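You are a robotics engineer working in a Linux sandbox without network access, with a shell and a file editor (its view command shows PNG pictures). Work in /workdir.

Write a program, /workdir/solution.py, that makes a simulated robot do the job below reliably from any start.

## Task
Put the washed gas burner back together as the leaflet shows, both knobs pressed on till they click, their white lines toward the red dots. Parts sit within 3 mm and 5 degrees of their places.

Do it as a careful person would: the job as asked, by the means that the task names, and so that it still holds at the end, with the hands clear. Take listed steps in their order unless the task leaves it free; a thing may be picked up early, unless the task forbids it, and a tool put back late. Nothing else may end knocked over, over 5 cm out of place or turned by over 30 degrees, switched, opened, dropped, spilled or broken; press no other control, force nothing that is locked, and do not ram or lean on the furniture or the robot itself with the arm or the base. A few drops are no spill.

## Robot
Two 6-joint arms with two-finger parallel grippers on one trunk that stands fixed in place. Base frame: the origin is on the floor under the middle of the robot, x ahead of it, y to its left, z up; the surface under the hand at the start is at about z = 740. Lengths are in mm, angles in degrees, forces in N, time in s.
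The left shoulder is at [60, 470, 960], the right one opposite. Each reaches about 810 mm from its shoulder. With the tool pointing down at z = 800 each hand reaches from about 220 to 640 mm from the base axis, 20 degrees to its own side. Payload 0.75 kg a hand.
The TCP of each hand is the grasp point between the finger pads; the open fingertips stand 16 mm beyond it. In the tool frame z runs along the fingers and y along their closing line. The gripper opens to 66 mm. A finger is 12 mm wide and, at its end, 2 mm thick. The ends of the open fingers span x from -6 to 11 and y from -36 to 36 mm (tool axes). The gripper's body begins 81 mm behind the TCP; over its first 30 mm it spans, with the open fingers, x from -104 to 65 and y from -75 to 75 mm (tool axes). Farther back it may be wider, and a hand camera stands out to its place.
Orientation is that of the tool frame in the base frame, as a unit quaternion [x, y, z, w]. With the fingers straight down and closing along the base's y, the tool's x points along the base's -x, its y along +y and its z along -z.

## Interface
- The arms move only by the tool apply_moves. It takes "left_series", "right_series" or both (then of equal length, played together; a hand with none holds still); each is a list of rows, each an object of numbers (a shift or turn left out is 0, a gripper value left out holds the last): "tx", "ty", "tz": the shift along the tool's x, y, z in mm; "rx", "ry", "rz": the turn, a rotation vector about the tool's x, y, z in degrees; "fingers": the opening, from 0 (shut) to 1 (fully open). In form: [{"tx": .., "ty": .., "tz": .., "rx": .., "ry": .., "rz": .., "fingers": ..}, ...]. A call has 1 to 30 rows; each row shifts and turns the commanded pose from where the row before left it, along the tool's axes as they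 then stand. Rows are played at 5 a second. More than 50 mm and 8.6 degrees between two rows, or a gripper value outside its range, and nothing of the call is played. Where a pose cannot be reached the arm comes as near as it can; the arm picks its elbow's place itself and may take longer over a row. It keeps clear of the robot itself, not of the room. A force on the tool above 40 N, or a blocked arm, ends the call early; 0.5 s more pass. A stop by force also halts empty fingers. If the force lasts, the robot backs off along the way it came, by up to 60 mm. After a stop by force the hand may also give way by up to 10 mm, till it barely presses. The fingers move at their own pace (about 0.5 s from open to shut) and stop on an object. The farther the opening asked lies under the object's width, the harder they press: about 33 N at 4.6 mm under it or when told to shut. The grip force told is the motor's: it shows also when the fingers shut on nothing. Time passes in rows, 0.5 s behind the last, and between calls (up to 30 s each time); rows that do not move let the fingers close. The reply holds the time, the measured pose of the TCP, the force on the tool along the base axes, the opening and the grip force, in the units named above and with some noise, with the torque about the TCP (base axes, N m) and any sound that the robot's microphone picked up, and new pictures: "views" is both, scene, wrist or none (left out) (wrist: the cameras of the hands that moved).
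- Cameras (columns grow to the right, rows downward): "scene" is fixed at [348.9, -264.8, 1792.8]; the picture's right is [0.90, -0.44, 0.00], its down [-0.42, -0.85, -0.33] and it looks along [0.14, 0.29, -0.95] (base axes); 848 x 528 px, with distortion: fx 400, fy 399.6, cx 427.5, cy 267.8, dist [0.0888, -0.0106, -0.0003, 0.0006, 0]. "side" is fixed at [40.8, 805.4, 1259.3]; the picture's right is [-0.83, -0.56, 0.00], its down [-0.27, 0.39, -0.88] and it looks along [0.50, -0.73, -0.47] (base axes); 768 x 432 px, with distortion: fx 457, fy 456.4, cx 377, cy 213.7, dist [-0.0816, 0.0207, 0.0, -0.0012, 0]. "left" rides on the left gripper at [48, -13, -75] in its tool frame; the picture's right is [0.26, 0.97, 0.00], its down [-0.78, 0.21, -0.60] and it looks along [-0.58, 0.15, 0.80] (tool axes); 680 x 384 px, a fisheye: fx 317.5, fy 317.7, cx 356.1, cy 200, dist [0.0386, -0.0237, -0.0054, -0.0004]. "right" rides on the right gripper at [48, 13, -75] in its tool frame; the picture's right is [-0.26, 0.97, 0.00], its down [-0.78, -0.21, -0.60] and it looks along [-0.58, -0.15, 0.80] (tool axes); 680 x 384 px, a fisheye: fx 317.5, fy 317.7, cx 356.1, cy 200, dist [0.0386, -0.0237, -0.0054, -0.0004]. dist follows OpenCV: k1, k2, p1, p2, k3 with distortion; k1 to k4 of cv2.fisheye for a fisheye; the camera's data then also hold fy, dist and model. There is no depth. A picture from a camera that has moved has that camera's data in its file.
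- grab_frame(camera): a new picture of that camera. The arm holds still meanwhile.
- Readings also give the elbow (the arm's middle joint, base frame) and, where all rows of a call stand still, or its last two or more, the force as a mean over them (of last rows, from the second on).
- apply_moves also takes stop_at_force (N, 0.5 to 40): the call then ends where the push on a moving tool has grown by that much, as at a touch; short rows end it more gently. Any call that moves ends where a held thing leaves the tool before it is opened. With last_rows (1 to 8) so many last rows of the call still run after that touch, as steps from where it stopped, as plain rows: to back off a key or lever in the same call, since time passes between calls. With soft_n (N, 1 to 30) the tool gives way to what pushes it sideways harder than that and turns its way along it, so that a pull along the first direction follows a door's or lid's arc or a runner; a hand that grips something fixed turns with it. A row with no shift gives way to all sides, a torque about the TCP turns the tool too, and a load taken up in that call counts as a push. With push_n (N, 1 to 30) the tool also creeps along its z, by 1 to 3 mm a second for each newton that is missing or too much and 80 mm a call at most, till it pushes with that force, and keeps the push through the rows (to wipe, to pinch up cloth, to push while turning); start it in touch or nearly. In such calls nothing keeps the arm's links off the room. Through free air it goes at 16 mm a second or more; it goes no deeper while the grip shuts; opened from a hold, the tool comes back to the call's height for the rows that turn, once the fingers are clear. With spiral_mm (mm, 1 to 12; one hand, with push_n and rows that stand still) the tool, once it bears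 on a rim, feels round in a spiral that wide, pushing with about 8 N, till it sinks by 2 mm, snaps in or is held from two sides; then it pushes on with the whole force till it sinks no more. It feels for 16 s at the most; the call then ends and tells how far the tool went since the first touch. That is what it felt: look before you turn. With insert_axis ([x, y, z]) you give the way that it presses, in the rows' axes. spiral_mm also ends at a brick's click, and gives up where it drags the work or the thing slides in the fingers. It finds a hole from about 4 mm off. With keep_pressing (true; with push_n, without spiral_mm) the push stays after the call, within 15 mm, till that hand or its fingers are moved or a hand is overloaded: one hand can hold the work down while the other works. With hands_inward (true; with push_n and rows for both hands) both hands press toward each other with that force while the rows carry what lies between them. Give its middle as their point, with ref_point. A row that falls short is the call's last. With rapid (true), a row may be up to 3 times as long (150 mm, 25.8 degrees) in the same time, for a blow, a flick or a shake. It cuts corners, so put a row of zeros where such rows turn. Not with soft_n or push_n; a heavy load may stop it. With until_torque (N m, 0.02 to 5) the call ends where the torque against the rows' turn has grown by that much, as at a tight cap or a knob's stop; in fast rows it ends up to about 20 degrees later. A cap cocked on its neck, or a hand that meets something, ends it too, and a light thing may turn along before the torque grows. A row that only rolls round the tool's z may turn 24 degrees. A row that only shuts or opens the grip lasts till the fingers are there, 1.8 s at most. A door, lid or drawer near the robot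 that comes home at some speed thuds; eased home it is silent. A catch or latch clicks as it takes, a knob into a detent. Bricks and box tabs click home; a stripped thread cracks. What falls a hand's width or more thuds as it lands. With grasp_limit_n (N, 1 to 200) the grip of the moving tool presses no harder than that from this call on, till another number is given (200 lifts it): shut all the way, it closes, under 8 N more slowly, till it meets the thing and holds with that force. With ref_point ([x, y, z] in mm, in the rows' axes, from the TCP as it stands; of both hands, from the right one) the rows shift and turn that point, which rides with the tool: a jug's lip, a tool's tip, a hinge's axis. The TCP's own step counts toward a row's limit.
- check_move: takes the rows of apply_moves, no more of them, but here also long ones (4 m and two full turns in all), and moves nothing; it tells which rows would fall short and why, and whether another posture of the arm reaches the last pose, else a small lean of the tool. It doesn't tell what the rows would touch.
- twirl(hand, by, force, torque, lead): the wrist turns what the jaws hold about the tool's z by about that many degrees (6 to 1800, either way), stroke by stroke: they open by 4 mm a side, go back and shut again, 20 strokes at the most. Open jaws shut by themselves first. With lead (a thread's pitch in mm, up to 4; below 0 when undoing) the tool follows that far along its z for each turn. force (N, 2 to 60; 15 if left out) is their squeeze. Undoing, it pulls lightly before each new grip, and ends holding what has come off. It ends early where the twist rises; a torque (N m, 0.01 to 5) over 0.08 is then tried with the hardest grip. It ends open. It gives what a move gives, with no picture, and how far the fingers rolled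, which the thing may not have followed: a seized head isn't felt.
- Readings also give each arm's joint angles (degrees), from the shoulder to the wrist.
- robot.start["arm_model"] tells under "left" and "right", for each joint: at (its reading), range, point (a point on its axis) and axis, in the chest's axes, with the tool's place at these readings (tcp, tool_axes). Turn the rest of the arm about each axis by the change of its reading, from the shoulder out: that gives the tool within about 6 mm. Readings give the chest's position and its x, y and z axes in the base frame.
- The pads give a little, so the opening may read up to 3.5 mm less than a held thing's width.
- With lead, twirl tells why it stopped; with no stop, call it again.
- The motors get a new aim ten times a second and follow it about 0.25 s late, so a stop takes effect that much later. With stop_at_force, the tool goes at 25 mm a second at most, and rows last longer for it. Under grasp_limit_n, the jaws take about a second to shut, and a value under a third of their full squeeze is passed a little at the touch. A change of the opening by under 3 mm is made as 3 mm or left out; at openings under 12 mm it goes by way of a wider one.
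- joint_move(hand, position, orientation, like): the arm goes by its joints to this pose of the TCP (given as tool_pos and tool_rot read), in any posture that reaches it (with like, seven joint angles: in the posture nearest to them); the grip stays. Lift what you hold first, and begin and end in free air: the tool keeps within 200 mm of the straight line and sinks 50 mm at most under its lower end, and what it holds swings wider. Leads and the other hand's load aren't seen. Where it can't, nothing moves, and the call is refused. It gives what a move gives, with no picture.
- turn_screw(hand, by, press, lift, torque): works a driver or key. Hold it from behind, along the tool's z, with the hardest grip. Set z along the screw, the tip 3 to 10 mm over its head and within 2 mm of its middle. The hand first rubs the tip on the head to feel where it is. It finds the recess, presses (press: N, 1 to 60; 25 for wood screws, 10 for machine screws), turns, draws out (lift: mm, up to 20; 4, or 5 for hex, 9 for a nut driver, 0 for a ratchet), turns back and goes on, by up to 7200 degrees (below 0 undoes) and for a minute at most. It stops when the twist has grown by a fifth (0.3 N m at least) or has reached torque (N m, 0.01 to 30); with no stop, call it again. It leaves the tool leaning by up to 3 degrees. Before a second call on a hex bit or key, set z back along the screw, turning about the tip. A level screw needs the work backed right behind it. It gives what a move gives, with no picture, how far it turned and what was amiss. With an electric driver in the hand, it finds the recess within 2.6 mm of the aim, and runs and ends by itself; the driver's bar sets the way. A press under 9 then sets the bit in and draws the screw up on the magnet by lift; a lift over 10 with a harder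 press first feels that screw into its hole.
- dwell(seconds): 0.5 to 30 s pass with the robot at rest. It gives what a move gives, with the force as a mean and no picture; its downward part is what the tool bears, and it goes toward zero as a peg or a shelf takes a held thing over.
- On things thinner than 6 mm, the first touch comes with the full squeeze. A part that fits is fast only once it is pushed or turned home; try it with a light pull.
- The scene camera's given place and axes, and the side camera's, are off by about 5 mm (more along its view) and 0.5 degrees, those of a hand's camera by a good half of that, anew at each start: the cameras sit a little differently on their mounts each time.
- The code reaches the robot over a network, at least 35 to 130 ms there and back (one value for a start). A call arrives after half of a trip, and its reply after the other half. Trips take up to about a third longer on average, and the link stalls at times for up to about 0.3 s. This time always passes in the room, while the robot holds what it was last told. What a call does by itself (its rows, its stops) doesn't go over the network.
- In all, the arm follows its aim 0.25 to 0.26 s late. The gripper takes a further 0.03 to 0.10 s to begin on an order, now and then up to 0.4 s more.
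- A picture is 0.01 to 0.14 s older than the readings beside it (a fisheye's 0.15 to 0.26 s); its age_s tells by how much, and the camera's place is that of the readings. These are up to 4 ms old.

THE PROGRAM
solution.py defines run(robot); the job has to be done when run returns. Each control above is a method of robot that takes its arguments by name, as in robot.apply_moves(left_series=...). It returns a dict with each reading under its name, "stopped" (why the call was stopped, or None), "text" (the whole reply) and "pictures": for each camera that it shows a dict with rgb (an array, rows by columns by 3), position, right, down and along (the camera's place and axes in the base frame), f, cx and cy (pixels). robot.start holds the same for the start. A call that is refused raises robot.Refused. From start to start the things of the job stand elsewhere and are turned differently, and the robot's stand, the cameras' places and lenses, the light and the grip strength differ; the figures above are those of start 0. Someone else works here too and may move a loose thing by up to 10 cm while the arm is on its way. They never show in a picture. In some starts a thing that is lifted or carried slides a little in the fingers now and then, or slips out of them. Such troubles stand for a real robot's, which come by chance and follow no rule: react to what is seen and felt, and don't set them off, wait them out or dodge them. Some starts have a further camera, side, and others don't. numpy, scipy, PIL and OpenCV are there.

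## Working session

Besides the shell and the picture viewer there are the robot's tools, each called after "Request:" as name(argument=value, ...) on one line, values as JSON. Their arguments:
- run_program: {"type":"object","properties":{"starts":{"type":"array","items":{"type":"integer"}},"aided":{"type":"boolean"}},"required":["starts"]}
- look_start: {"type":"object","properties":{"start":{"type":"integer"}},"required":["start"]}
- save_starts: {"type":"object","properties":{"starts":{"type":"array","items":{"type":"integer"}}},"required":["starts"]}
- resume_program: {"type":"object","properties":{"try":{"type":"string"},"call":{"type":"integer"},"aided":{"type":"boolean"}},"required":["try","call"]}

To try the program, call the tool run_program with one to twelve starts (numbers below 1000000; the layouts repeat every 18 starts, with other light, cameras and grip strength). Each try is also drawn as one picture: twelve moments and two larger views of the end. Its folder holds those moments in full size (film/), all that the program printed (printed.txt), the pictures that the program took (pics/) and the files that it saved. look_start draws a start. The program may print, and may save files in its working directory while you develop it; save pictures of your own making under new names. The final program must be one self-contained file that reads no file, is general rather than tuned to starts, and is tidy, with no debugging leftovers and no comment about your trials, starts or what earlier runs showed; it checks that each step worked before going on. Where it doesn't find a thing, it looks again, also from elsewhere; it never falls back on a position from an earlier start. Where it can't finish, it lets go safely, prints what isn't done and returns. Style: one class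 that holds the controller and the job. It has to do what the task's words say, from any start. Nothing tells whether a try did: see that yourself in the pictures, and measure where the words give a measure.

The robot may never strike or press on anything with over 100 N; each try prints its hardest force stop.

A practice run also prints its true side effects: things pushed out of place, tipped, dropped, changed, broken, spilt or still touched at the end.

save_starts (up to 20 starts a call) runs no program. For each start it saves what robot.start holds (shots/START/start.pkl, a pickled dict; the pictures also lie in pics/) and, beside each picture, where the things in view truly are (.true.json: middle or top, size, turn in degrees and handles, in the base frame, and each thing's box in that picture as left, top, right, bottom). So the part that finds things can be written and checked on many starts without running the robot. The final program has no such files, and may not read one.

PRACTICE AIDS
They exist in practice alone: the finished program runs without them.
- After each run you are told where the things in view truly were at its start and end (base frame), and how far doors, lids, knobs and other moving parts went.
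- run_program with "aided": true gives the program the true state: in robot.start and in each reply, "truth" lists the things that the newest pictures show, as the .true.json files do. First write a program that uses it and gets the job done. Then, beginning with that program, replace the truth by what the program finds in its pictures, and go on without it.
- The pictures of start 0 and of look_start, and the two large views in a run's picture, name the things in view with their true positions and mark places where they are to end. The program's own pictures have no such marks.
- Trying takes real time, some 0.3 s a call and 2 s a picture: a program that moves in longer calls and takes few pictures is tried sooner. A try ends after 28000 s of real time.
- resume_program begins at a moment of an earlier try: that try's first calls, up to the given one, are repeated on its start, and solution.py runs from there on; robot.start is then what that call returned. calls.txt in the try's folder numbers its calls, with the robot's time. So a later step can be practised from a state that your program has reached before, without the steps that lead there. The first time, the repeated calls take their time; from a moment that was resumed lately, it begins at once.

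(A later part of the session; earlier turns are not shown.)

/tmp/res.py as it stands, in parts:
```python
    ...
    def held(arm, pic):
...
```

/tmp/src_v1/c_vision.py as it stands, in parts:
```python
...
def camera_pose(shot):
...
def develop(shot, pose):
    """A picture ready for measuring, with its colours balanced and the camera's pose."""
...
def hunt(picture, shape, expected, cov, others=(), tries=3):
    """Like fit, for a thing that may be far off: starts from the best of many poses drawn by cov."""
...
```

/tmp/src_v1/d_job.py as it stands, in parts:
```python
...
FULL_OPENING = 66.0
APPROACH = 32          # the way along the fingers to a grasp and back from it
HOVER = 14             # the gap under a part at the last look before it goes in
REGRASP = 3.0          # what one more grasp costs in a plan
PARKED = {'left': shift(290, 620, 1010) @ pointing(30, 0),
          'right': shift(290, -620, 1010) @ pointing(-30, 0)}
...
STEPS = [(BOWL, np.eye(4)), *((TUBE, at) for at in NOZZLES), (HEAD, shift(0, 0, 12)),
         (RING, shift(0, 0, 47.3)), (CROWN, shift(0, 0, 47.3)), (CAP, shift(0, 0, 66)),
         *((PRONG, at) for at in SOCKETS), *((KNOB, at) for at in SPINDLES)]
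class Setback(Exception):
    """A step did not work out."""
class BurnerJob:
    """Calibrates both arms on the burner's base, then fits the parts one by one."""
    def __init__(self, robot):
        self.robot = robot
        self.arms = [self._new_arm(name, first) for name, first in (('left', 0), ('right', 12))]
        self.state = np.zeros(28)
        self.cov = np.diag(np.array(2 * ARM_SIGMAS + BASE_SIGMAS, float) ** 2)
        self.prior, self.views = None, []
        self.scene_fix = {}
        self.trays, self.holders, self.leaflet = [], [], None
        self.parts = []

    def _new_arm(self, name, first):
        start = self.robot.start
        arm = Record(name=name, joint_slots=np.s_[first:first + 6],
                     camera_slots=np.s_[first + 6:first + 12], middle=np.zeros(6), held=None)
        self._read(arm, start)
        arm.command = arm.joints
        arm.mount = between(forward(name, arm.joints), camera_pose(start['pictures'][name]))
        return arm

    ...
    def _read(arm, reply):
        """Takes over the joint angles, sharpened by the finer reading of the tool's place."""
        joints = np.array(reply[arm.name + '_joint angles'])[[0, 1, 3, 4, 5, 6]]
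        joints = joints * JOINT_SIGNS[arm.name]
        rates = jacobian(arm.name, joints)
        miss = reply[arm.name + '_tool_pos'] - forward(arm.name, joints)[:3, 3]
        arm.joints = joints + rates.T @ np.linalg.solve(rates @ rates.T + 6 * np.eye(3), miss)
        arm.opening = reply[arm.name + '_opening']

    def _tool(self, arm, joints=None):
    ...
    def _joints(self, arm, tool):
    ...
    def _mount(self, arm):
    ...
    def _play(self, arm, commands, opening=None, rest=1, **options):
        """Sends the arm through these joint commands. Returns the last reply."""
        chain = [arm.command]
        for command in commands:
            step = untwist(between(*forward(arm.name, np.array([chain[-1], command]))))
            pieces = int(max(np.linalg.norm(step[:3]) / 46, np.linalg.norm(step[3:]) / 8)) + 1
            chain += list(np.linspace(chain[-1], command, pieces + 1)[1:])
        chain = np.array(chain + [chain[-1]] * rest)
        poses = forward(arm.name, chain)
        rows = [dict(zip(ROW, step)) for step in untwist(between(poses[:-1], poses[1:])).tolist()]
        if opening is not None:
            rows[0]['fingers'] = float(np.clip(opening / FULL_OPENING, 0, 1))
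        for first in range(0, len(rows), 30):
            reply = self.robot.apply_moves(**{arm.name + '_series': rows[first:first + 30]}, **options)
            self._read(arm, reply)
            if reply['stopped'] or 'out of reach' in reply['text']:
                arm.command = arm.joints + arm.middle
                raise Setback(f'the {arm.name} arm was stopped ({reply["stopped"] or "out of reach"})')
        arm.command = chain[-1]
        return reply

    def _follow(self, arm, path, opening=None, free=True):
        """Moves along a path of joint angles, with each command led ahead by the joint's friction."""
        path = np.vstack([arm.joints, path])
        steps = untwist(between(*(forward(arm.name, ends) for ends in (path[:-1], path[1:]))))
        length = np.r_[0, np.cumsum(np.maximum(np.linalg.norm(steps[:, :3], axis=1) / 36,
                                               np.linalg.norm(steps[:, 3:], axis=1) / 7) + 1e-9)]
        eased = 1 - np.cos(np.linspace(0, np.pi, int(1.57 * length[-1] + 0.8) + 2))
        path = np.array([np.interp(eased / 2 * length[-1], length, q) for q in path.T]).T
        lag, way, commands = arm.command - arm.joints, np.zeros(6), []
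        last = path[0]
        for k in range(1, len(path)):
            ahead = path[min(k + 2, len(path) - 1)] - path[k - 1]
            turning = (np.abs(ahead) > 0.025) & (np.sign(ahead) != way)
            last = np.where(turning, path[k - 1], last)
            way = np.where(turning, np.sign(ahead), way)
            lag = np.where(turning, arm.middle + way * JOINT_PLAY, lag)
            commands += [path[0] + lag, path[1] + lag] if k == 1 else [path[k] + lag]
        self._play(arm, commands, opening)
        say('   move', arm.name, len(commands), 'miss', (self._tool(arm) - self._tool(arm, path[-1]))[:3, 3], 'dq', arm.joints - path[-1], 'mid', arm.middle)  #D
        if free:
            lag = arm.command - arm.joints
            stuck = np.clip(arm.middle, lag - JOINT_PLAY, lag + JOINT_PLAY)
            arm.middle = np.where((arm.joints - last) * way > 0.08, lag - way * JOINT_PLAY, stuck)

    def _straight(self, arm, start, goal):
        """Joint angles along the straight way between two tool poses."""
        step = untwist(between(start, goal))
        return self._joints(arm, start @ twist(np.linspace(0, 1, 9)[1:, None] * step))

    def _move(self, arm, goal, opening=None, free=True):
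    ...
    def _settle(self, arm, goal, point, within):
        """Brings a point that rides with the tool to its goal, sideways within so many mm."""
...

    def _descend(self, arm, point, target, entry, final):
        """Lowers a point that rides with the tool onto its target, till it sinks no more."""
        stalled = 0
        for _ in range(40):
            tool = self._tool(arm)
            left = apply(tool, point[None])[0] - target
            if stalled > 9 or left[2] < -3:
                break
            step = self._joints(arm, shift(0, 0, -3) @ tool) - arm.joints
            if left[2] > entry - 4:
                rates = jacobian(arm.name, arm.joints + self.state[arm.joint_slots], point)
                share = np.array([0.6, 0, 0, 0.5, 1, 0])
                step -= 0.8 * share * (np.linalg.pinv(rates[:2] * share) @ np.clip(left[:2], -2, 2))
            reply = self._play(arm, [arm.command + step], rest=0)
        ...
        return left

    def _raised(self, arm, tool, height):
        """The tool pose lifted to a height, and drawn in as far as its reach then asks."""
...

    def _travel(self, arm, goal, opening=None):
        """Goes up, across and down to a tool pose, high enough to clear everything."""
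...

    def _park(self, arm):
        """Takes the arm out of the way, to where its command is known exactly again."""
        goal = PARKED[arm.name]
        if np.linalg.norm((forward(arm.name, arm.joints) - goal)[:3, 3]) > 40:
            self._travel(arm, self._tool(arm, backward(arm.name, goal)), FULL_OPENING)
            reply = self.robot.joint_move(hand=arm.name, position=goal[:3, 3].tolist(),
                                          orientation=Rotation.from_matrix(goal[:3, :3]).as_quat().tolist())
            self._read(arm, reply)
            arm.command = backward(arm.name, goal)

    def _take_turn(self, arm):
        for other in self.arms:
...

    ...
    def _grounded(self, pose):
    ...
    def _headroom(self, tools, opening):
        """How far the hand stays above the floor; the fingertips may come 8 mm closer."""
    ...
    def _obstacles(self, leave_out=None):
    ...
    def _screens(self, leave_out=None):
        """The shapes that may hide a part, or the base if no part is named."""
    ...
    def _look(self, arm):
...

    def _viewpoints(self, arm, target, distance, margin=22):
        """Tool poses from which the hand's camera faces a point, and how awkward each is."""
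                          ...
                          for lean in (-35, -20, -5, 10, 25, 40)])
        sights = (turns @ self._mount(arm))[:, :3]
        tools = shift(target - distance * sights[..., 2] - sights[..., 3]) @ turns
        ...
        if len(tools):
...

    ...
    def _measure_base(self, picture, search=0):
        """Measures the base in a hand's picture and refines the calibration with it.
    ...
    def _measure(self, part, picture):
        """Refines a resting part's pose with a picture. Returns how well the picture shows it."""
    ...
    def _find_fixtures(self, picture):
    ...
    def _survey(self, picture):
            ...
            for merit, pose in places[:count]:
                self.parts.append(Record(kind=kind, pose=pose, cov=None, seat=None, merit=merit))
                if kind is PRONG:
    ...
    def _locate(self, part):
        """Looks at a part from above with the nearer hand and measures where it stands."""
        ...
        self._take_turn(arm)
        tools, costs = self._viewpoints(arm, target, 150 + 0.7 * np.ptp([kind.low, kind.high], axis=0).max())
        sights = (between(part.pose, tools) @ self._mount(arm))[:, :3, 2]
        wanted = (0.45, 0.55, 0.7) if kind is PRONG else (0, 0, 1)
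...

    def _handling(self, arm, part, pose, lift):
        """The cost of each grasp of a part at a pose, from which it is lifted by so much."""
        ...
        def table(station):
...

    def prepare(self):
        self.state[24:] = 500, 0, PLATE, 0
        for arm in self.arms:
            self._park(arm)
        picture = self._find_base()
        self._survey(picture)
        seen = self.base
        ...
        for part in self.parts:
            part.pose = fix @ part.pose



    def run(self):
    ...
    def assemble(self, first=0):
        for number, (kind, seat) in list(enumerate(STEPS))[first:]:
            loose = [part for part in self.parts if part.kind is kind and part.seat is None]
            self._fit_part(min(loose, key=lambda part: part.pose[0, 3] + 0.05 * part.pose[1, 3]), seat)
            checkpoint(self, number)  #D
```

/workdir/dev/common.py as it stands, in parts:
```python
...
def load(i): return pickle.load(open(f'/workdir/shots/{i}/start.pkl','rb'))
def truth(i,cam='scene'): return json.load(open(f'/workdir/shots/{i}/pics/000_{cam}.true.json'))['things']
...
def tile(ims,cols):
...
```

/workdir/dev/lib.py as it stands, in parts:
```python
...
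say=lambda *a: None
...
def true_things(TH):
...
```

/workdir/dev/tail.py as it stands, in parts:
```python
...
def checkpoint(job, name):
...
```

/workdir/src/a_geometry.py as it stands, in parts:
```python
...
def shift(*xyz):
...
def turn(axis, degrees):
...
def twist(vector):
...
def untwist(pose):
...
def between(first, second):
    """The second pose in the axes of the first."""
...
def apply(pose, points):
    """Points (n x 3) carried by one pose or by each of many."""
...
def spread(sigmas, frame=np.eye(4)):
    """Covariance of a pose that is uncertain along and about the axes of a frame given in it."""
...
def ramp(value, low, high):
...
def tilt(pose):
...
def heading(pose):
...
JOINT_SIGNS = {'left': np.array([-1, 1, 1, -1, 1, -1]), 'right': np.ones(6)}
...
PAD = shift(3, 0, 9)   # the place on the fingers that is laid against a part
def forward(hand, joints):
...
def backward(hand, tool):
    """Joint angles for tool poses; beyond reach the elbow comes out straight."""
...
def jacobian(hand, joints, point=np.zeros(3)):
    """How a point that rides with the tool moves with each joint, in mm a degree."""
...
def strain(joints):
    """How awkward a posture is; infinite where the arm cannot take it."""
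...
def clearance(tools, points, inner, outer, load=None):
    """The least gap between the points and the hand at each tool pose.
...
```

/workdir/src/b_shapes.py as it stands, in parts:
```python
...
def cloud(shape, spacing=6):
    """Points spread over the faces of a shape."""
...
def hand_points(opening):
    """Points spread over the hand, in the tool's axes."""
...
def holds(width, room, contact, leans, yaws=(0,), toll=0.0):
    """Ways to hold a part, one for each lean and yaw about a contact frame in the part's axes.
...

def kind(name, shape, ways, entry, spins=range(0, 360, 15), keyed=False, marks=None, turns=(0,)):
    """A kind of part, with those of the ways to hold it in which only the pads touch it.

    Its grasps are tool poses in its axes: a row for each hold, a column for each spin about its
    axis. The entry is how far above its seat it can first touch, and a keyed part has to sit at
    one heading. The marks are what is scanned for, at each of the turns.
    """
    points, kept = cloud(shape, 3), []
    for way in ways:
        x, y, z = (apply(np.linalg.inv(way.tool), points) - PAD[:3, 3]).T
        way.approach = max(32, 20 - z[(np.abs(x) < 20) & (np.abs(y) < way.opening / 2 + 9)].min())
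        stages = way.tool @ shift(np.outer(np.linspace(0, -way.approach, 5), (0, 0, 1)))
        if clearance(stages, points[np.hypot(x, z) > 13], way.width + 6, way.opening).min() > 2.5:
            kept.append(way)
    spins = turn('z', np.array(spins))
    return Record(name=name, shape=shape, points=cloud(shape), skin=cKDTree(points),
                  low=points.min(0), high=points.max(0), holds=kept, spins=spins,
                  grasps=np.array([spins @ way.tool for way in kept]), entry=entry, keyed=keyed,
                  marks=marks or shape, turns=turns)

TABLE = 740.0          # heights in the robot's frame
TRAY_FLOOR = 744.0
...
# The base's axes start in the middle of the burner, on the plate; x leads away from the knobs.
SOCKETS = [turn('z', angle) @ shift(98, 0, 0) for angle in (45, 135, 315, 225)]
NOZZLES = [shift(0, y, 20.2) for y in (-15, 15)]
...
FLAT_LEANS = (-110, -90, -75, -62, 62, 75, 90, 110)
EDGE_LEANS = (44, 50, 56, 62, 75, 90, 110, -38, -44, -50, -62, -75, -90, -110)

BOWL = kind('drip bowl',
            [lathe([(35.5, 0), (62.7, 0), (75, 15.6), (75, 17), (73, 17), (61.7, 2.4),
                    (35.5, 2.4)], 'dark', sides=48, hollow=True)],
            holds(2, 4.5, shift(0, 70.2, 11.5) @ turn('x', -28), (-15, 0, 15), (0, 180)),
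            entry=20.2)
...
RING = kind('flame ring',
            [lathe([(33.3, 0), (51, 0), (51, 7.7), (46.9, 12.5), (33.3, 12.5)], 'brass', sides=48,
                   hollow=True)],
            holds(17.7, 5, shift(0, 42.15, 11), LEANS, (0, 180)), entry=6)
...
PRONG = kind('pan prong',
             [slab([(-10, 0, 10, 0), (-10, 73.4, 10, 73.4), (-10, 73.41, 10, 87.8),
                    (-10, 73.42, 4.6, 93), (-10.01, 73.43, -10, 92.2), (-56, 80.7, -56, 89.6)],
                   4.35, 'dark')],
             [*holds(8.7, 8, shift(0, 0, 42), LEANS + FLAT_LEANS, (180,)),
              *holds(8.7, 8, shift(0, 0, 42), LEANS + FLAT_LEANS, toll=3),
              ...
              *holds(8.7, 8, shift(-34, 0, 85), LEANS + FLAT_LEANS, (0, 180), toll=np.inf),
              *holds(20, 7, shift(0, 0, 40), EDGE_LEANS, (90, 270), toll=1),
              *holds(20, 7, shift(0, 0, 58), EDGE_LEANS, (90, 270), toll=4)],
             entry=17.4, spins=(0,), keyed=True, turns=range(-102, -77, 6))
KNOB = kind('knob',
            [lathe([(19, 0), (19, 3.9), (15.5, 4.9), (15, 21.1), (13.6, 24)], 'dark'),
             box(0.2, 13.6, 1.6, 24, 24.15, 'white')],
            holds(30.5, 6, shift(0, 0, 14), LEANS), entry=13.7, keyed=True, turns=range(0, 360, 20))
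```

```bash
cd /workdir; python - <<'E'
p='src/b_shapes.py'; s=open(p).read()
a=s.index("def kind("); b=s.index("TABLE = 740.0")
s=s[:a]+'''def kind(name, shape, ways, entry, spins=range(0, 360, 15), keyed=False, marks=None, turns=(0,)):
    """A kind of part.

    Its grasps are tool poses in its axes: a row for each way to hold it, a column for each spin
    about its axis. The entry is how far above its seat it can first touch, and a keyed part has
    to sit at one heading. The marks are what is scanned for, at each of the turns.
    """
    points, spins = cloud(shape, 4), turn('z', np.array(spins))
    for way in ways:
        x, y, z = (apply(np.linalg.inv(way.tool), points) - PAD[:3, 3]).T
        way.approach = max(32, 20 - z[(np.abs(x) < 20) & (np.abs(y) < way.opening / 2 + 9)].min())
    return Record(name=name, shape=shape, points=cloud(shape), skin=cKDTree(points),
                  low=points.min(0), high=points.max(0), holds=ways, spins=spins,
                  grasps=np.array([spins @ way.tool for way in ways]), entry=entry, keyed=keyed,
                  marks=marks or shape, turns=turns)


'''+s[b:]
s=s.replace("EDGE_LEANS = (44, 50, 56, 62, 75, 90, 110, -38, -44, -50, -62, -75, -90, -110)\n","")
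s=s.replace("*holds(20, 7, shift(0, 0, 40), EDGE_LEANS, (90, 270), toll=1)","*holds(20, 7, shift(0, 0, 40), (-50, -44, -38, 44, 50, 56) + FLAT_LEANS, (90, 270), 1)")
s=s.replace("*holds(20, 7, shift(0, 0, 58), EDGE_LEANS, (90, 270), toll=4)","*holds(20, 7, shift(0, 0, 58), (-110, -90, -75, -62, 75, 90, 110), (90, 270), 4)")
open(p,'w').write(s)

p='src/d_job.py'; s=open(p).read()
s=s.replace("APPROACH = 32          # the way along the fingers to a grasp and back from it\n","")
s=s.replace("REGRASP = 3.0          # what one more grasp costs in a plan\n","""REGRASP = 4.0          # what one more grasp costs in a plan
MEETING = shift(380, 0, 1070)   # where a part goes from hand to hand
STANDOFF = 80          # how far from their grasps the hands start and end that
SIDES = {'left': 1, 'right': -1}
""")
s=s.replace("SOCKETS = [turn('z', angle) @ shift(98, 0, 0) for angle in (45, 135, 315, 225)]","XX")
s=s.replace("middle=np.zeros(6), held=None)","middle=np.zeros(6), held=None,\n                     adrift=False)")
s=s.replace("        self.parts = []\n","        self.parts, self.pass_tables = [], {}\n")
s=s.replace("""        joints = np.array(reply[arm.name + '_joint angles'])[[0, 1, 3, 4, 5, 6]]
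        joints = joints * JOINT_SIGNS[arm.name]
""","""        arm.angles = list(reply[arm.name + '_joint angles'])
        joints = np.delete(arm.angles, 2) * JOINT_SIGNS[arm.name]
""")
s=s.replace("""                arm.command = arm.joints + arm.middle
                raise Setback""","""                arm.command = arm.joints
                raise Setback""")
s=s.replace("""        if free:
            lag =""","""        if arm.adrift:
            self._command(arm, arm.command)
        elif free:
            lag =""")
s=s.replace('''    def _straight(self''','''    def _command(self, arm, joints):
        """Sets the command outright, which makes it known exactly again."""
        goal = forward(arm.name, joints)
        spin = Rotation.from_matrix(goal[:3, :3]).as_quat()
        try:
            reply = self.robot.joint_move(hand=arm.name, position=goal[:3, 3].tolist(),
                                          orientation=spin.tolist(), like=arm.angles)
        except self.robot.Refused:
            return
        self._read(arm, reply)
        arm.command, arm.adrift = arm.joints if reply['stopped'] else joints, False

    def _straight(self''')
a=s.index("    def _descend("); b=s.index("    def _raised(")
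s=s[:a]+'''    def _descend(self, arm, target, entry, press):
        """Lowers the held part onto its target till the command is so many mm past where it bears.

        Returns whether it was heard to snap in.
        """
        point, stalled = arm.held.grip[:3, 3], 0
        for _ in range(40):
            tool = self._tool(arm)
            left = apply(tool, point[None])[0] - target
            step = self._joints(arm, shift(0, 0, -3) @ tool) - arm.joints
            if left[2] > entry - 4:
                rates = jacobian(arm.name, arm.joints + self.state[arm.joint_slots], point)
                share = np.array([0.6, 0, 0, 0.5, 1, 0])
                step -= 0.8 * share * (np.linalg.pinv(rates[:2] * share) @ np.clip(left[:2], -2, 2))
            reply = self._play(arm, [arm.command + step], rest=0)
            height = apply(self._tool(arm), point[None])[0, 2] - target[2]
            stalled = max(stalled + 3 - 1.5 * (left[2] - height), 0)
            force = reply[arm.name + '_contact_force'][2]
            say('   down', apply(self._tool(arm), point[None])[0] - target, 'stalled', float(stalled), reply[arm.name + '_contact_force'])  #D
            if 'snap' in reply['text']:
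                return True
            if height < -12 or force > 31 or stalled > press + (0 if force > 4 else 7):
                break
        return False

    def _feel(self, arm):
        """Lets the held part feel round for its hole and pushes it in. Returns whether it snapped."""
        down = -self._tool(arm)[2, :3]
        reply = self.robot.apply_moves(**{arm.name + '_series': [dict(tx=0)] * 3}, push_n=10,
                                       spiral_mm=3, insert_axis=down.tolist())
        self._read(arm, reply)
        arm.command = arm.joints
        if not reply['stopped']:
            arm.adrift = True
            arm.command = self._joints(arm, shift(0, 0, -7) @ self._tool(arm)) + arm.middle
        return 'snap' in reply['text']

'''+s[b:]
a=s.index("    def _park("); b=s.index("    def _take_turn(")
s=s[:a]+'''    def _park(self, arm):
        """Takes the arm out of the way."""
        goal = PARKED[arm.name]
        if np.linalg.norm((forward(arm.name, arm.joints) - goal)[:3, 3]) > 40:
            arm.adrift = arm.adrift or not arm.held
            self._travel(arm, self._tool(arm, backward(arm.name, goal)), None if arm.held else FULL_OPENING)

'''+s[b:]
s=s.replace("sights = (turns @ self._mount(arm))[:, :3]","sights = (turns @ self._mount(arm) @ turn('x', aim))[:, :3]")
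s=s.replace("def _viewpoints(self, arm, target, distance, margin=22):","def _viewpoints(self, arm, target, distance, margin=22, aim=0):")
s=s.replace("tools, costs = self._viewpoints(arm, target, 150 + 0.7 * np.ptp([kind.low, kind.high], axis=0).max())\n        sights = (between(part.pose, tools) @ self._mount(arm))[:, :3, 2]",
"size = (kind.high - kind.low).max()\n        tools, costs = self._viewpoints(arm, target, 150 + 0.7 * size, aim=18)\n        sights = (between(part.pose, tools) @ self._mount(arm) @ turn('x', 18))[:, :3, 2]")
s=s.replace("cov=None, seat=None, merit=merit)","cov=None, seat=None, merit=merit, home=None)")
a=s.index("    def _handling("); b=s.index("    def prepare(")
s=s[:a]+'''    def _handling(self, part, grasps, pose, lift):
        """For each arm, the cost of each grasp of a part at a pose from which it is lifted."""
        kind, points = part.kind, self._obstacles(part)
        points = points[np.linalg.norm(points - pose[:3, 3], axis=1) < 280]
        points = points[kind.skin.query(apply(np.linalg.inv(pose), points), distance_upper_bound=6)[0] > 5]
        tools = pose @ grasps
        backs = shift([[(0, 0, -hold.approach)] for hold in kind.holds])
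        stages = np.array([tools, tools @ backs, shift(0, 0, lift) @ tools])
        costs = np.array([strain(self._joints(arm, stages)).max(0) for arm in self.arms])
        costs += (tilt(tools @ turn('x', 180)) / 50) ** 2
        for row, hold in enumerate(kind.holds):
            which = costs[:, row].min(0) < np.inf
            if which.any():
                gaps = np.min([clearance(stage[row, which], points, hold.width, hold.opening)
                               for stage in stages]
                              + [self._headroom(tools[row, which], hold.opening) + 3], 0)
                costs[:, row, which] += np.where(gaps > 2.5, 4 * ramp(gaps, 16, 2.5) ** 2, np.inf)
        return costs

    def _standoff(self, arm, tools):
        return shift(0, SIDES[arm.name] * 60, 0) @ tools @ shift(0, 0, -STANDOFF)

    def _pass_table(self, kind):
        """For each left and right grasp, the cost of holding a part with both, and its pose then."""
        if kind.name not in self.pass_tables:
            grasps = kind.grasps.reshape(-1, 4, 4)
            poses = np.tile(MEETING, (1500, 1, 1))
            poses[:, :3, :3] = Rotation.random(len(poses), random_state=0).as_matrix()
            poses = poses @ shift(-(kind.low + kind.high) / 2)
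            left, right = (np.array([self._meeting_strain(arm, poses @ grasp) for grasp in grasps])
                           for arm in self.arms)
            best = np.array([(row + right).argmin(1) for row in left])
            costs = np.take_along_axis(left, best, 1) + np.take_along_axis(right, best.T, 1).T
            gaps = np.zeros(costs.shape)
            for k, grasp in enumerate(grasps):
                hold = kind.holds[k // len(kind.spins)]
                hand = apply(grasp, hand_points(hold.width + 6))
                others = np.flatnonzero((costs[k] < np.inf) | (costs[:, k] < np.inf))
                rows = others // len(kind.spins)
                for width, opening in {(other.width, other.opening) for other in kind.holds}:
                    some = others[[kind.holds[row].width == width for row in rows]]
                    if len(some):
                        gaps[k, some] = np.min([
                            clearance(grasps[some] @ shift(0, 0, -back), hand, width, opening)
                            for back in (0, 40)], 0)
            gaps = np.minimum(gaps, gaps.T)
            costs += np.where(gaps > 6, 4 * ramp(gaps, 25, 6) ** 2, np.inf)
            self.pass_tables[kind.name] = costs + REGRASP, poses, best
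        return self.pass_tables[kind.name]

    def _meeting_strain(self, arm, tools):
        """How awkward it is to hold a part for the other hand; each has to keep to its side."""
        costs = np.full(len(tools), np.inf, np.float32)
        fair = (tools[:, 1, 2] * SIDES[arm.name] < -0.35) & (tools[:, 2, 2] < 0.2)
        stages = np.array([tools[fair], self._standoff(arm, tools[fair])])
        costs[fair] = strain(self._joints(arm, stages)).max(0) / 2
        return costs

    def _plan(self, part, seat):
        """The next move on the cheapest way to the seat: to pick, to pass or to put the part."""
        kind, grasps = part.kind, part.kind.grasps.copy()
        holder = next((k for k, arm in enumerate(self.arms) if arm.held is part), None)
        if holder is not None:
            row, column = divmod(part.grasp, len(kind.spins))
            grasps[row] = kind.spins @ np.linalg.inv(part.grip @ kind.spins[column])
        stations = [(seat, kind.entry)]
        tables = [self._handling(part, grasps, seat, kind.entry + HOVER)]
        if holder is None:
            picking = self._handling(part, grasps, part.pose, 35).reshape(2, -1)
        tolls = np.repeat([hold.toll for hold in kind.holds], len(kind.spins))
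        for effort in range(3):
            if effort == 1 and kind is not PRONG:
                turns = range(0, 360, 45) if kind.keyed else (0,)
                stations += [(part.home @ turn('z', angle), 0) for angle in turns]
                tables += [self._handling(part, grasps, pose, HOVER) for pose, _ in stations[1:]]
            putting = np.array(tables)
            if not kind.keyed:
                putting[...] = putting.min(3, keepdims=True)
            putting = putting.reshape(len(tables), 2, -1)
            passing = self._pass_table(kind)[0] if effort == 2 else np.full((1, 1), np.inf)
            onward = putting[0] + tolls
            for _ in range(3):
                resting = [(table.reshape(2, -1) + onward).min() + REGRASP for table in tables[1:]]
                passes = np.array([passing + onward[1], passing.T + onward[0]])
                options = np.array([putting[0] + tolls, *map(np.add, putting[1:], resting),
                                    np.broadcast_to(passes.min(2), onward.shape)])
                onward = options.min(0)
            cost = (picking + onward).min() if holder is None else onward[holder, part.grasp]
            if cost < (9 if effort == 0 or kind is PRONG else np.inf):
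                break
        if cost == np.inf:
            raise Setback(f'no grasp takes the {kind.name} to its place')
        if holder is None:
            hand, grasp = np.unravel_index((picking + onward).argmin(), onward.shape)
            return Record(act=self._pick, arm=self.arms[hand], grasp=grasp, cost=cost)
        choice = options[:, holder, part.grasp].argmin()
        if choice == len(stations):
            grasp = passes[holder, part.grasp].argmin()
            _, poses, best = self._pass_table(kind)
            pose = poses[best[(part.grasp, grasp) if holder == 0 else (grasp, part.grasp)]]
            return Record(act=self._pass, arm=self.arms[holder], grasp=grasp, pose=pose, cost=cost)
        pose, entry = stations[choice]
        if not kind.keyed:
            pose = pose @ kind.spins[tables[choice][holder, row].argmin()] @ kind.spins[column].T
        return Record(act=self._put, arm=self.arms[holder], pose=pose, entry=entry, final=choice == 0, cost=cost)

    # ---------------------------------------------------------------------------------- handling

    def _close_on(self, arm, part, grasp):
        """Brings the open fingers from before a part to one of its grasps and shuts them."""
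        kind = part.kind
        hold, goal = kind.holds[grasp // len(kind.spins)], part.pose @ kind.grasps.reshape(-1, 4, 4)[grasp]
        for back, within in ((hold.approach - 10, 1.8), (0, 1.0)):
            self._move(arm, goal @ shift(0, 0, -back))
            miss = self._settle(arm, goal @ shift(0, 0, -back), PAD[:3, 3], within)
        if np.linalg.norm(miss) > 4:
            raise Setback(f'the fingers do not get round the {kind.name}')
        self._play(arm, [], 0, rest=3)
        say('closed', arm.opening, hold.width)  #D
        if not hold.width - 5 < arm.opening < hold.width + 2.5:
            self._play(arm, [], hold.opening, rest=2)
            raise Setback(f'the fingers did not close on the {kind.name}')
        slip = untwist(between(self._tool(arm), goal)) * (1, 0, 1, 0, 1, 0)
        part.grip = twist(slip) @ between(goal, part.pose)
        part.grasp, part.hold, arm.held = grasp, hold, part

    def _pick(self, part, move):
        arm, kind = move.arm, part.kind
        row, column = divmod(move.grasp, len(kind.spins))
        hold, before = kind.holds[row], part.pose
        self._take_turn(arm)
        self._travel(arm, part.pose @ kind.grasps[row, column] @ shift(0, 0, -hold.approach), hold.opening)
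        if not self._measure(part, self._look(arm)):
            raise Setback(f'the {kind.name} is not where it was seen')
        if not kind.keyed:
            part.pose = part.pose @ turn('z', -heading(between(before, part.pose)))
        self._close_on(arm, part, move.grasp)
        self._move(arm, shift(0, 0, 35) @ self._tool(arm))
        self._measure_held(arm, self._look(arm))

    def _pass(self, part, move):
        giver, kind = move.arm, part.kind
        taker = next(arm for arm in self.arms if arm is not giver)
        self._travel(giver, move.pose @ np.linalg.inv(part.grip))
        self._measure_held(giver, self._look(giver))
        row, column = divmod(move.grasp, len(kind.spins))
        goal, hold = part.pose @ kind.grasps[row, column], part.hold
        self._travel(taker, self._standoff(taker, goal), kind.holds[row].opening)
        self._move(taker, goal @ shift(0, 0, -STANDOFF))
        part.pose = self._tool(giver) @ part.grip
        self._close_on(taker, part, move.grasp)
        giver.held = None
        self._play(giver, [], hold.opening, rest=2)
        released = self._tool(giver)
        self._move(giver, released @ shift(0, 0, -STANDOFF))
        self._move(giver, self._standoff(giver, released))
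        self._park(giver)
        self._measure_held(taker, self._look(taker))

    def _measure_held(self, arm, picture):
        part = arm.held
        sway = 6 if part.kind in (BOWL, RING) else 1.5
        cov = spread([2.5, 0.8, 2.5, sway, 6, sway], np.linalg.inv(part.grip) @ PAD)
        result = hunt(picture, part.kind.shape, part.pose, cov, self._screens(part))
        say('held', result.quality, result.count, untwist(between(part.pose, result.pose)))  #D
        if arm.opening < part.hold.width - 6:
            arm.held = None
            raise Setback(f'the {part.kind.name} is no longer in the hand')
        if result.quality > 0.5 and result.count > 20:
            part.pose, part.grip = result.pose, between(self._tool(arm), result.pose)

    def _put(self, part, move):
        arm, kind = move.arm, part.kind
        seat, base = between(self.base, move.pose), self.base

        def tool(height):
            return shift(0, 0, height) @ base @ seat @ np.linalg.inv(part.grip)

        def height():
            return (self._tool(arm) @ part.grip - base @ seat)[2, 3]

        self._travel(arm, tool(move.entry + HOVER))
        for attempt in range(6):
            picture = self._look(arm)
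            self._measure_held(arm, picture)
            seen = self._measure_base(picture) if move.final else None
            base = base if seen is None else seen
            target = (base @ seat)[:3, 3]
            self._move(arm, tool(move.entry + 9))
            snapped = self._descend(arm, target, move.entry, 8)
            for _ in range(3):
                before = height()
                if before < (7 if kind is KNOB else 2.5) or snapped or not move.final:
                    break
                snapped = self._feel(arm)
                say('felt', untwist(between(base @ seat, self._tool(arm) @ part.grip)))  #D
                if height() > min(before - 1, move.entry - 3):
                    break
            if kind is KNOB and move.final and not snapped and height() < 7:
                snapped = self._descend(arm, target, 99, 30)
            say('inserted', untwist(between(base @ seat, self._tool(arm) @ part.grip)), snapped)  #D
            if not move.final or (snapped if kind is KNOB else height() < 2.5):
                self._let_go(arm)
                part.seat = seat if move.final else None
                say('result', untwist(between(base @ seat, part.pose)))  #D
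                return
            self._move(arm, tool(move.entry + HOVER))
        raise Setback(f'the {kind.name} does not go in')

    def _let_go(self, arm):
        part = arm.held
        self._play(arm, [arm.joints + arm.middle])
        part.pose, arm.held = self._tool(arm) @ part.grip, None
        self._play(arm, [], part.hold.opening, rest=2)
        self._move(arm, self._tool(arm) @ shift(0, 0, -part.hold.approach))
        part.cov = spread([1.5, 1.5, 2, 2, 2, 2])
        return self._measure(part, self._look(arm))

    def _choose(self, kind, seat):
        """The loose part of a kind that is the easiest to bring to a seat."""
        def cost(part):
            try:
                return self._plan(part, self.base @ seat).cost
            except Setback:
                return np.inf

        loose = [part for part in self.parts if part.kind is kind and part.seat is None]
        return min(loose, key=cost) if len(loose) > 1 else loose[0]

    def _fit_part(self, kind, seat):
        part = self._choose(kind, seat)
        self._locate(part)
        while part.seat is None:
            move = self._plan(part, self.base @ seat)
            say('MOVE', kind.name, move.act.__name__, move.arm.name, move.cost, *([move.grasp, tilt(kind.grasps.reshape(-1, 4, 4)[move.grasp] @ turn('x', 180))] if hasattr(move, 'grasp') else []))  #D
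            move.act(part, move)

'''+s[b:]
s=s.replace("            part.pose = fix @ part.pose\n\n\n","            part.pose = part.home = self._grounded(fix @ part.pose)\n")
a=s.index("            loose = [part for part in self.parts if part.kind is kind and part.seat is None]\n            self._fit_part(min"); b=s.index("            checkpoint(self, number)")
s=s[:a]+"            self._fit_part(kind, seat)\n"+s[b:]
s=s.rstrip('\n')+"\n        for arm in self.arms:\n            self._park(arm)\n"
open(p,'w').write(s)
p='src/b_shapes.py'; s=open(p).read()
s=s.replace("for angle in (45, 135, 315, 225)]","for angle in (315, 225, 45, 135)]")
open(p,'w').write(s)
E
cat > dev/t_plan.py <<'E'
from lib import *
import sys
class R: pass
def world(i):
    r=R(); r.start=load(i); J=BurnerJob(r); B,TH=true_things(truth(i)); J.state[24:]=*B[:3,3],heading(B)
    s=r.start['pictures']['scene']; J._find_fixtures(develop(s,camera_pose(s)))
    tr=[t for t in truth(i) if 'tray' in t['name']]
    if len(tr)==2: J.trays=[shift(*t['centre'][:2],740)@turn('z',t['yaw']+90) for t in tr]
    J.parts=[Record(kind=k,pose=T,home=T,seat=None) for k,T in TH]; J.holders=[T for k,T in TH if k is PRONG]
    return J
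def gname(k,g):
    h=k.holds[g//len(k.spins)]; c=(h.tool@PAD)[:3,3]
    return '%d'%round(float(tilt(h.tool@turn('x',180))))+(('e' if h.width>10 else 'f')+'%d'%round(c[2])+('^' if h.tool[2,0]>0.05 else '') if k is PRONG else '')
def simulate(J,part,seat):
    k=part.kind; txt=''
    for n in range(9):
        try: m=J._plan(part,J.base@seat)
        except Setback as e:
            txt+='FAIL'; part.pose=J.base@seat; break
        if n==0: txt+='(%.1f)'%m.cost
        act=m.act.__name__
        if act=='_put':
            m.arm.held=None; part.pose=m.pose
            if m.final: break
            txt+='_'
        else:
            arm=m.arm if act=='_pick' else [a for a in J.arms if a is not m.arm][0]
            for a in J.arms: a.held=None
            arm.held=part; part.grasp=m.grasp; part.grip=np.linalg.inv(k.grasps.reshape(-1,4,4)[m.grasp])
            txt+=('>' if act=='_pass' else '')+arm.name[0].upper()+gname(k,m.grasp)
    for a in J.arms: a.held=None
    part.seat=seat
    return txt
if __name__=='__main__':
  tables={}
  for i in map(int,sys.argv[1:]) if len(sys.argv)>1 else range(18):
    J=world(i); J.pass_tables=tables; out=[]; t=time.time()
    for k,seat in STEPS:
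        if not [p for p in J.parts if p.kind is k and p.seat is None]: continue
        out.append(k.name.split()[-1][:2]+simulate(J,J._choose(k,seat),seat))
    print(i,'%.0fs'%(time.time()-t),' '.join(out),flush=True)
E
cd dev; python t_plan.py
```

```text
0 6s bo(4.9)L28 tu(3.7)L28 tu(5.2)L20 he(1.9)L35 ri(9.2)R48 cr(5.8)R48 ca(6.4)R48 pr(6.1)R50e40 pr(1.3)R28f42 pr(23.0)R35f81^>L90e40^>R35f85>L56e40 pr(16.2)R35f81^>L110e40>R75f85^>L28f42 kn(2.2)L10 kn(3.0)L10
1 9s bo(4.9)L28 tu(3.0)L10 tuFAIL he(1.2)L10 ri(5.7)R42 cr(5.6)R42 ca(6.5)R48 pr(4.8)R44e40 pr(0.9)R20f42 pr(15.3)R50f42^>L35f81 pr(11.3)R28f81>L75e40^ kn(1.9)L0 kn(2.1)L0
2 3s bo(7.0)L28 tu(8.2)L48 tu(8.4)L42 he(4.5)L48 ri(4.2)R28 cr(3.7)R35 ca(4.3)R28 pr(5.2)R38e40^ pr(0.5)R10f42 prFAIL prFAIL kn(4.3)L35 kn(5.7)L10
3 4s bo(5.0)L28 tu(4.0)L28 tu(3.7)L28 he(1.8)L35 ri(4.3)R28 cr(3.7)R35 ca(5.4)R28 pr(5.4)R38e40^ pr(0.4)R10f42 prFAIL pr(6.7)R48f85>L35f42 kn(4.2)L10 kn(4.0)L10
4 4s bo(4.9)L28 tu(2.8)L10 tu(2.9)L10 he(1.1)L10 ri(6.7)R48 cr(6.0)R48 ca(9.6)R48 pr(5.9)R50e40 pr(1.3)R28f42 pr(16.7)R50f42^>L35f81 pr(13.2)R35f81^>L75e40^ kn(1.9)L0 kn(1.9)L0
5 4s bo(5.0)L28 tu(3.9)L28 tu(3.7)L28 he(1.9)L35 ri(4.4)R28 cr(4.0)R35 ca(4.5)R28 pr(5.0)R38e40^ pr(0.4)R10f42 prFAIL pr(13.9)R20f81^>L110e40>R75f85^>L28f42 kn(2.6)L20 kn(2.0)L0
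6 4s bo(5.0)L28 tu(4.6)L35 tu(5.4)L28 he(2.5)L35 ri(4.0)R20 cr(3.5)R20 ca(3.8)R20 pr(5.9)R38e40^ pr(0.1)R0f42 pr(9.9)R35f81 pr(13.4)R0f81>L110e40>R75f85^>L28f42 kn(3.2)L20 kn(2.1)L0
7 4s bo(5.0)L28 tu(2.8)L10 tu(2.7)L10 he(1.1)L10 ri(6.1)R42 cr(7.0)R48 ca(6.1)R48 pr(5.8)R50e40 pr(1.2)R20f42 pr(15.4)R50f42^>L35f81 pr(11.2)R35f81^>L75e40^ kn(1.9)L0 kn(1.9)L0
8 4s bo(4.9)L28 tu(3.2)L20 tu(4.0)L35 he(1.6)L35 ri(4.9)R35 cr(4.5)R35 ca(4.7)R35 pr(6.0)R44e40 pr(0.6)R10f42 prFAIL pr(10.9)R0f85>L75e40^ kn(2.1)L0 kn(1.9)L0
9 5s bo(4.9)L28 tu(4.4)L35 tu(7.3)L28 he(2.1)L35 ri(3.4)R10 cr(2.8)R10 ca(3.2)R10 pr(3.5)R20f42^ pr(0.1)R0f42 pr(6.9)R35f81 pr(3.4)R10f42^ kn(3.9)L28 kn(2.1)L0
10 4s bo(4.9)L28 tu(4.1)L28 tu(4.5)L35 he(1.9)L35 ri(3.9)R20 cr(3.9)R10 ca(3.7)R10 pr(6.4)R38e40^ pr(0.1)R0f42 pr(9.3)R35f81 pr(12.5)R28f85>L35f42^ kn(2.7)L20 kn(1.9)L0
11 3s bo(5.0)L28 tu(4.4)L35 tu(4.0)L28 he(2.5)L35 ri(9.3)R54 cr(7.7)R54 ca(7.9)R54 pr(7.8)R56e40 pr(1.5)R35f42 pr(23.7)R35f81^>L110e40>R90f85>L62e40^ pr(23.6)R56e40>L35f85>R56e40 kn(3.3)L20 kn(2.6)L0
12 5s bo(4.9)L28 tu(3.0)L10 tu(3.1)L20 he(1.1)L10 ri(5.2)L35 cr(5.4)R48 ca(5.5)R48 pr(5.0)R44e40 pr(1.0)R20f42 pr(15.2)R50f42^>L35f81 pr(11.4)R35f81>L75e40^ kn(1.9)L0 kn(2.4)L10
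13 4s bo(4.9)L28 tu(4.5)L35 tu(5.0)L20 he(1.9)L35 ri(3.9)R20 cr(3.5)R20 ca(3.9)R20 pr(5.9)R38e40^ pr(0.1)R0f42 pr(10.3)R35f81 pr(13.5)R10f81^>L110e40>R75f85^>L28f42 kn(3.5)L28 kn(2.1)L0
14 6s bo(5.0)L28 tu(2.8)L0 tu(5.4)L10 he(0.4)L0 ri(5.2)L35 cr(5.5)R48 ca(5.8)R48 pr(4.8)R44e40 pr(1.1)R20f42 pr(14.5)R50f42^>L35f81 pr(11.1)R35f81>L75e40^ kn(1.9)L0 kn(2.0)L0
15 5s bo(4.9)L28 tu(2.9)L20 tu(2.9)L10 he(1.2)L10 ri(4.7)R28 cr(4.3)R35 ca(8.1)R28 pr(5.4)R44e40 pr(0.4)R10f42 pr(17.0)R50f42^>L28f81 pr(10.4)R10f81>L75e40^ kn(2.1)L10 kn(2.0)L10
16 5s bo(4.9)L28 tu(2.9)L10 tu(5.1)L10 he(1.1)L10 ri(5.2)R35 cr(4.2)R35 ca(5.3)R28 pr(5.4)R38e40^ pr(0.4)R10f42 pr(8.3)R42f85>L42f42 pr(10.2)R10f81>L75e40^ kn(2.0)L10 kn(2.8)L0
17 4s bo(4.9)L28 tu(4.5)L35 tu(4.3)L35 he(2.1)L35 ri(3.9)R20 cr(3.5)R28 ca(5.7)R20 pr(5.7)R38e40^ pr(0.1)R0f42 pr(17.1)R0f85>L90e40^>R42f81 pr(11.2)R0f85>L75e40^ kn(3.3)L28 kn(2.1)L0
```

```bash
cd /workdir && ls -la . src dev && wc -l src/*
```

```text
.:
total 136
drwxr-xr-x  9 agent agent  4096 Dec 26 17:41 .
drwxr-xr-x 22 root  root   4096 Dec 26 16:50 ..
drwxr-xr-x  2 agent agent  4096 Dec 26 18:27 dev
drwxr-xr-x  2 agent agent  4096 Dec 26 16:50 pics
drwxr-xr-x 16 agent agent  4096 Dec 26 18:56 runs
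drwxr-xr-x 20 agent agent  4096 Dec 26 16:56 shots
-rw-r--r--  1 agent agent 95281 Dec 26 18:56 solution.py
drwxr-xr-x  2 agent agent  4096 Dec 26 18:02 src
drwxr-xr-x  3 agent agent  4096 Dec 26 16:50 start0
drwxr-xr-x  2 agent agent  4096 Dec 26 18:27 v

dev:
total 8556
drwxr-xr-x 2 agent agent    4096 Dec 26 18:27 .
drwxr-xr-x 9 agent agent    4096 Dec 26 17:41 ..
-rw-r--r-- 1 agent agent     982 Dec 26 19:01 _x.py
-rw-r--r-- 1 agent agent 4284830 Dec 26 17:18 base.pkl
-rw-r--r-- 1 agent agent 4313603 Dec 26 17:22 base2.pkl
-rw-r--r-- 1 agent agent     476 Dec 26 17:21 basepar.pkl
-rw-r--r-- 1 agent agent     543 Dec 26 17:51 build.py
-rw-r--r-- 1 agent agent    2311 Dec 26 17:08 common.py
-rw-r--r-- 1 agent agent    3273 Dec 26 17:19 errmodel.py
-rw-r--r-- 1 agent agent    1746 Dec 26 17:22 errmodel2.py
-rw-r--r-- 1 agent agent    2460 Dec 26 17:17 fitbase.py
-rw-r--r-- 1 agent agent    4582 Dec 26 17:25 fitparts.py
-rw-r--r-- 1 agent agent    1141 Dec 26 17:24 fric.py
-rw-r--r-- 1 agent agent    1817 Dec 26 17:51 lib.py
-rwxr-xr-x 1 agent agent     139 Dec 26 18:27 n
-rw-r--r-- 1 agent agent    4365 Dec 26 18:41 replay.py
-rw-r--r-- 1 agent agent     785 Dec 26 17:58 resume.py
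-rw-r--r-- 1 agent agent     763 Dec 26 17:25 stiff.py
-rw-r--r-- 1 agent agent     787 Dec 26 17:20 t1.py
-rw-r--r-- 1 agent agent     675 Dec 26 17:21 t2.py
-rw-r--r-- 1 agent agent     836 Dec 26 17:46 t_cal.py
-rw-r--r-- 1 agent agent     500 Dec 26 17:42 t_h.py
-rw-r--r-- 1 agent agent     955 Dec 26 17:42 t_l.py
-rw-r--r-- 1 agent agent     581 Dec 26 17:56 t_lag.py
-rw-r--r-- 1 agent agent    2550 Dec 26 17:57 t_lag2.py
-rw-r--r-- 1 agent agent     455 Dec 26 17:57 t_lag3.py
-rw-r--r-- 1 agent agent    1928 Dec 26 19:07 t_plan.py
-rw-r--r-- 1 agent agent    1916 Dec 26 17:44 t_scan.py
-rw-r--r-- 1 agent agent    2306 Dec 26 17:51 tail.py
-rw-r--r-- 1 agent agent   12944 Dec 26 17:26 vis.py
-rwxr-xr-x 1 agent agent     107 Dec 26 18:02 x
-rw-r--r-- 1 agent agent    1747 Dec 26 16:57 x1.py
-rw-r--r-- 1 agent agent    1557 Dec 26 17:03 x2.py
-rw-r--r-- 1 agent agent    2502 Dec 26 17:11 x3.py
-rw-r--r-- 1 agent agent    3731 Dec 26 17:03 xlib.py

src:
total 88
drwxr-xr-x 2 agent agent  4096 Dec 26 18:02 .
drwxr-xr-x 9 agent agent  4096 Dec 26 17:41 ..
-rw-r--r-- 1 agent agent  7285 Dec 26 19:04 a_geometry.py
-rw-r--r-- 1 agent agent  8968 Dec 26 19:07 b_shapes.py
-rw-r--r-- 1 agent agent 15705 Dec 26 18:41 c_vision.py
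-rw-r--r-- 1 agent agent 38149 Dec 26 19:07 d_job.py
-rw-r--r-- 1 agent agent    43 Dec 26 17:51 e_run.py
  167 src/a_geometry.py
  164 src/b_shapes.py
  303 src/c_vision.py
  721 src/d_job.py
    2 src/e_run.py
 1357 total
```

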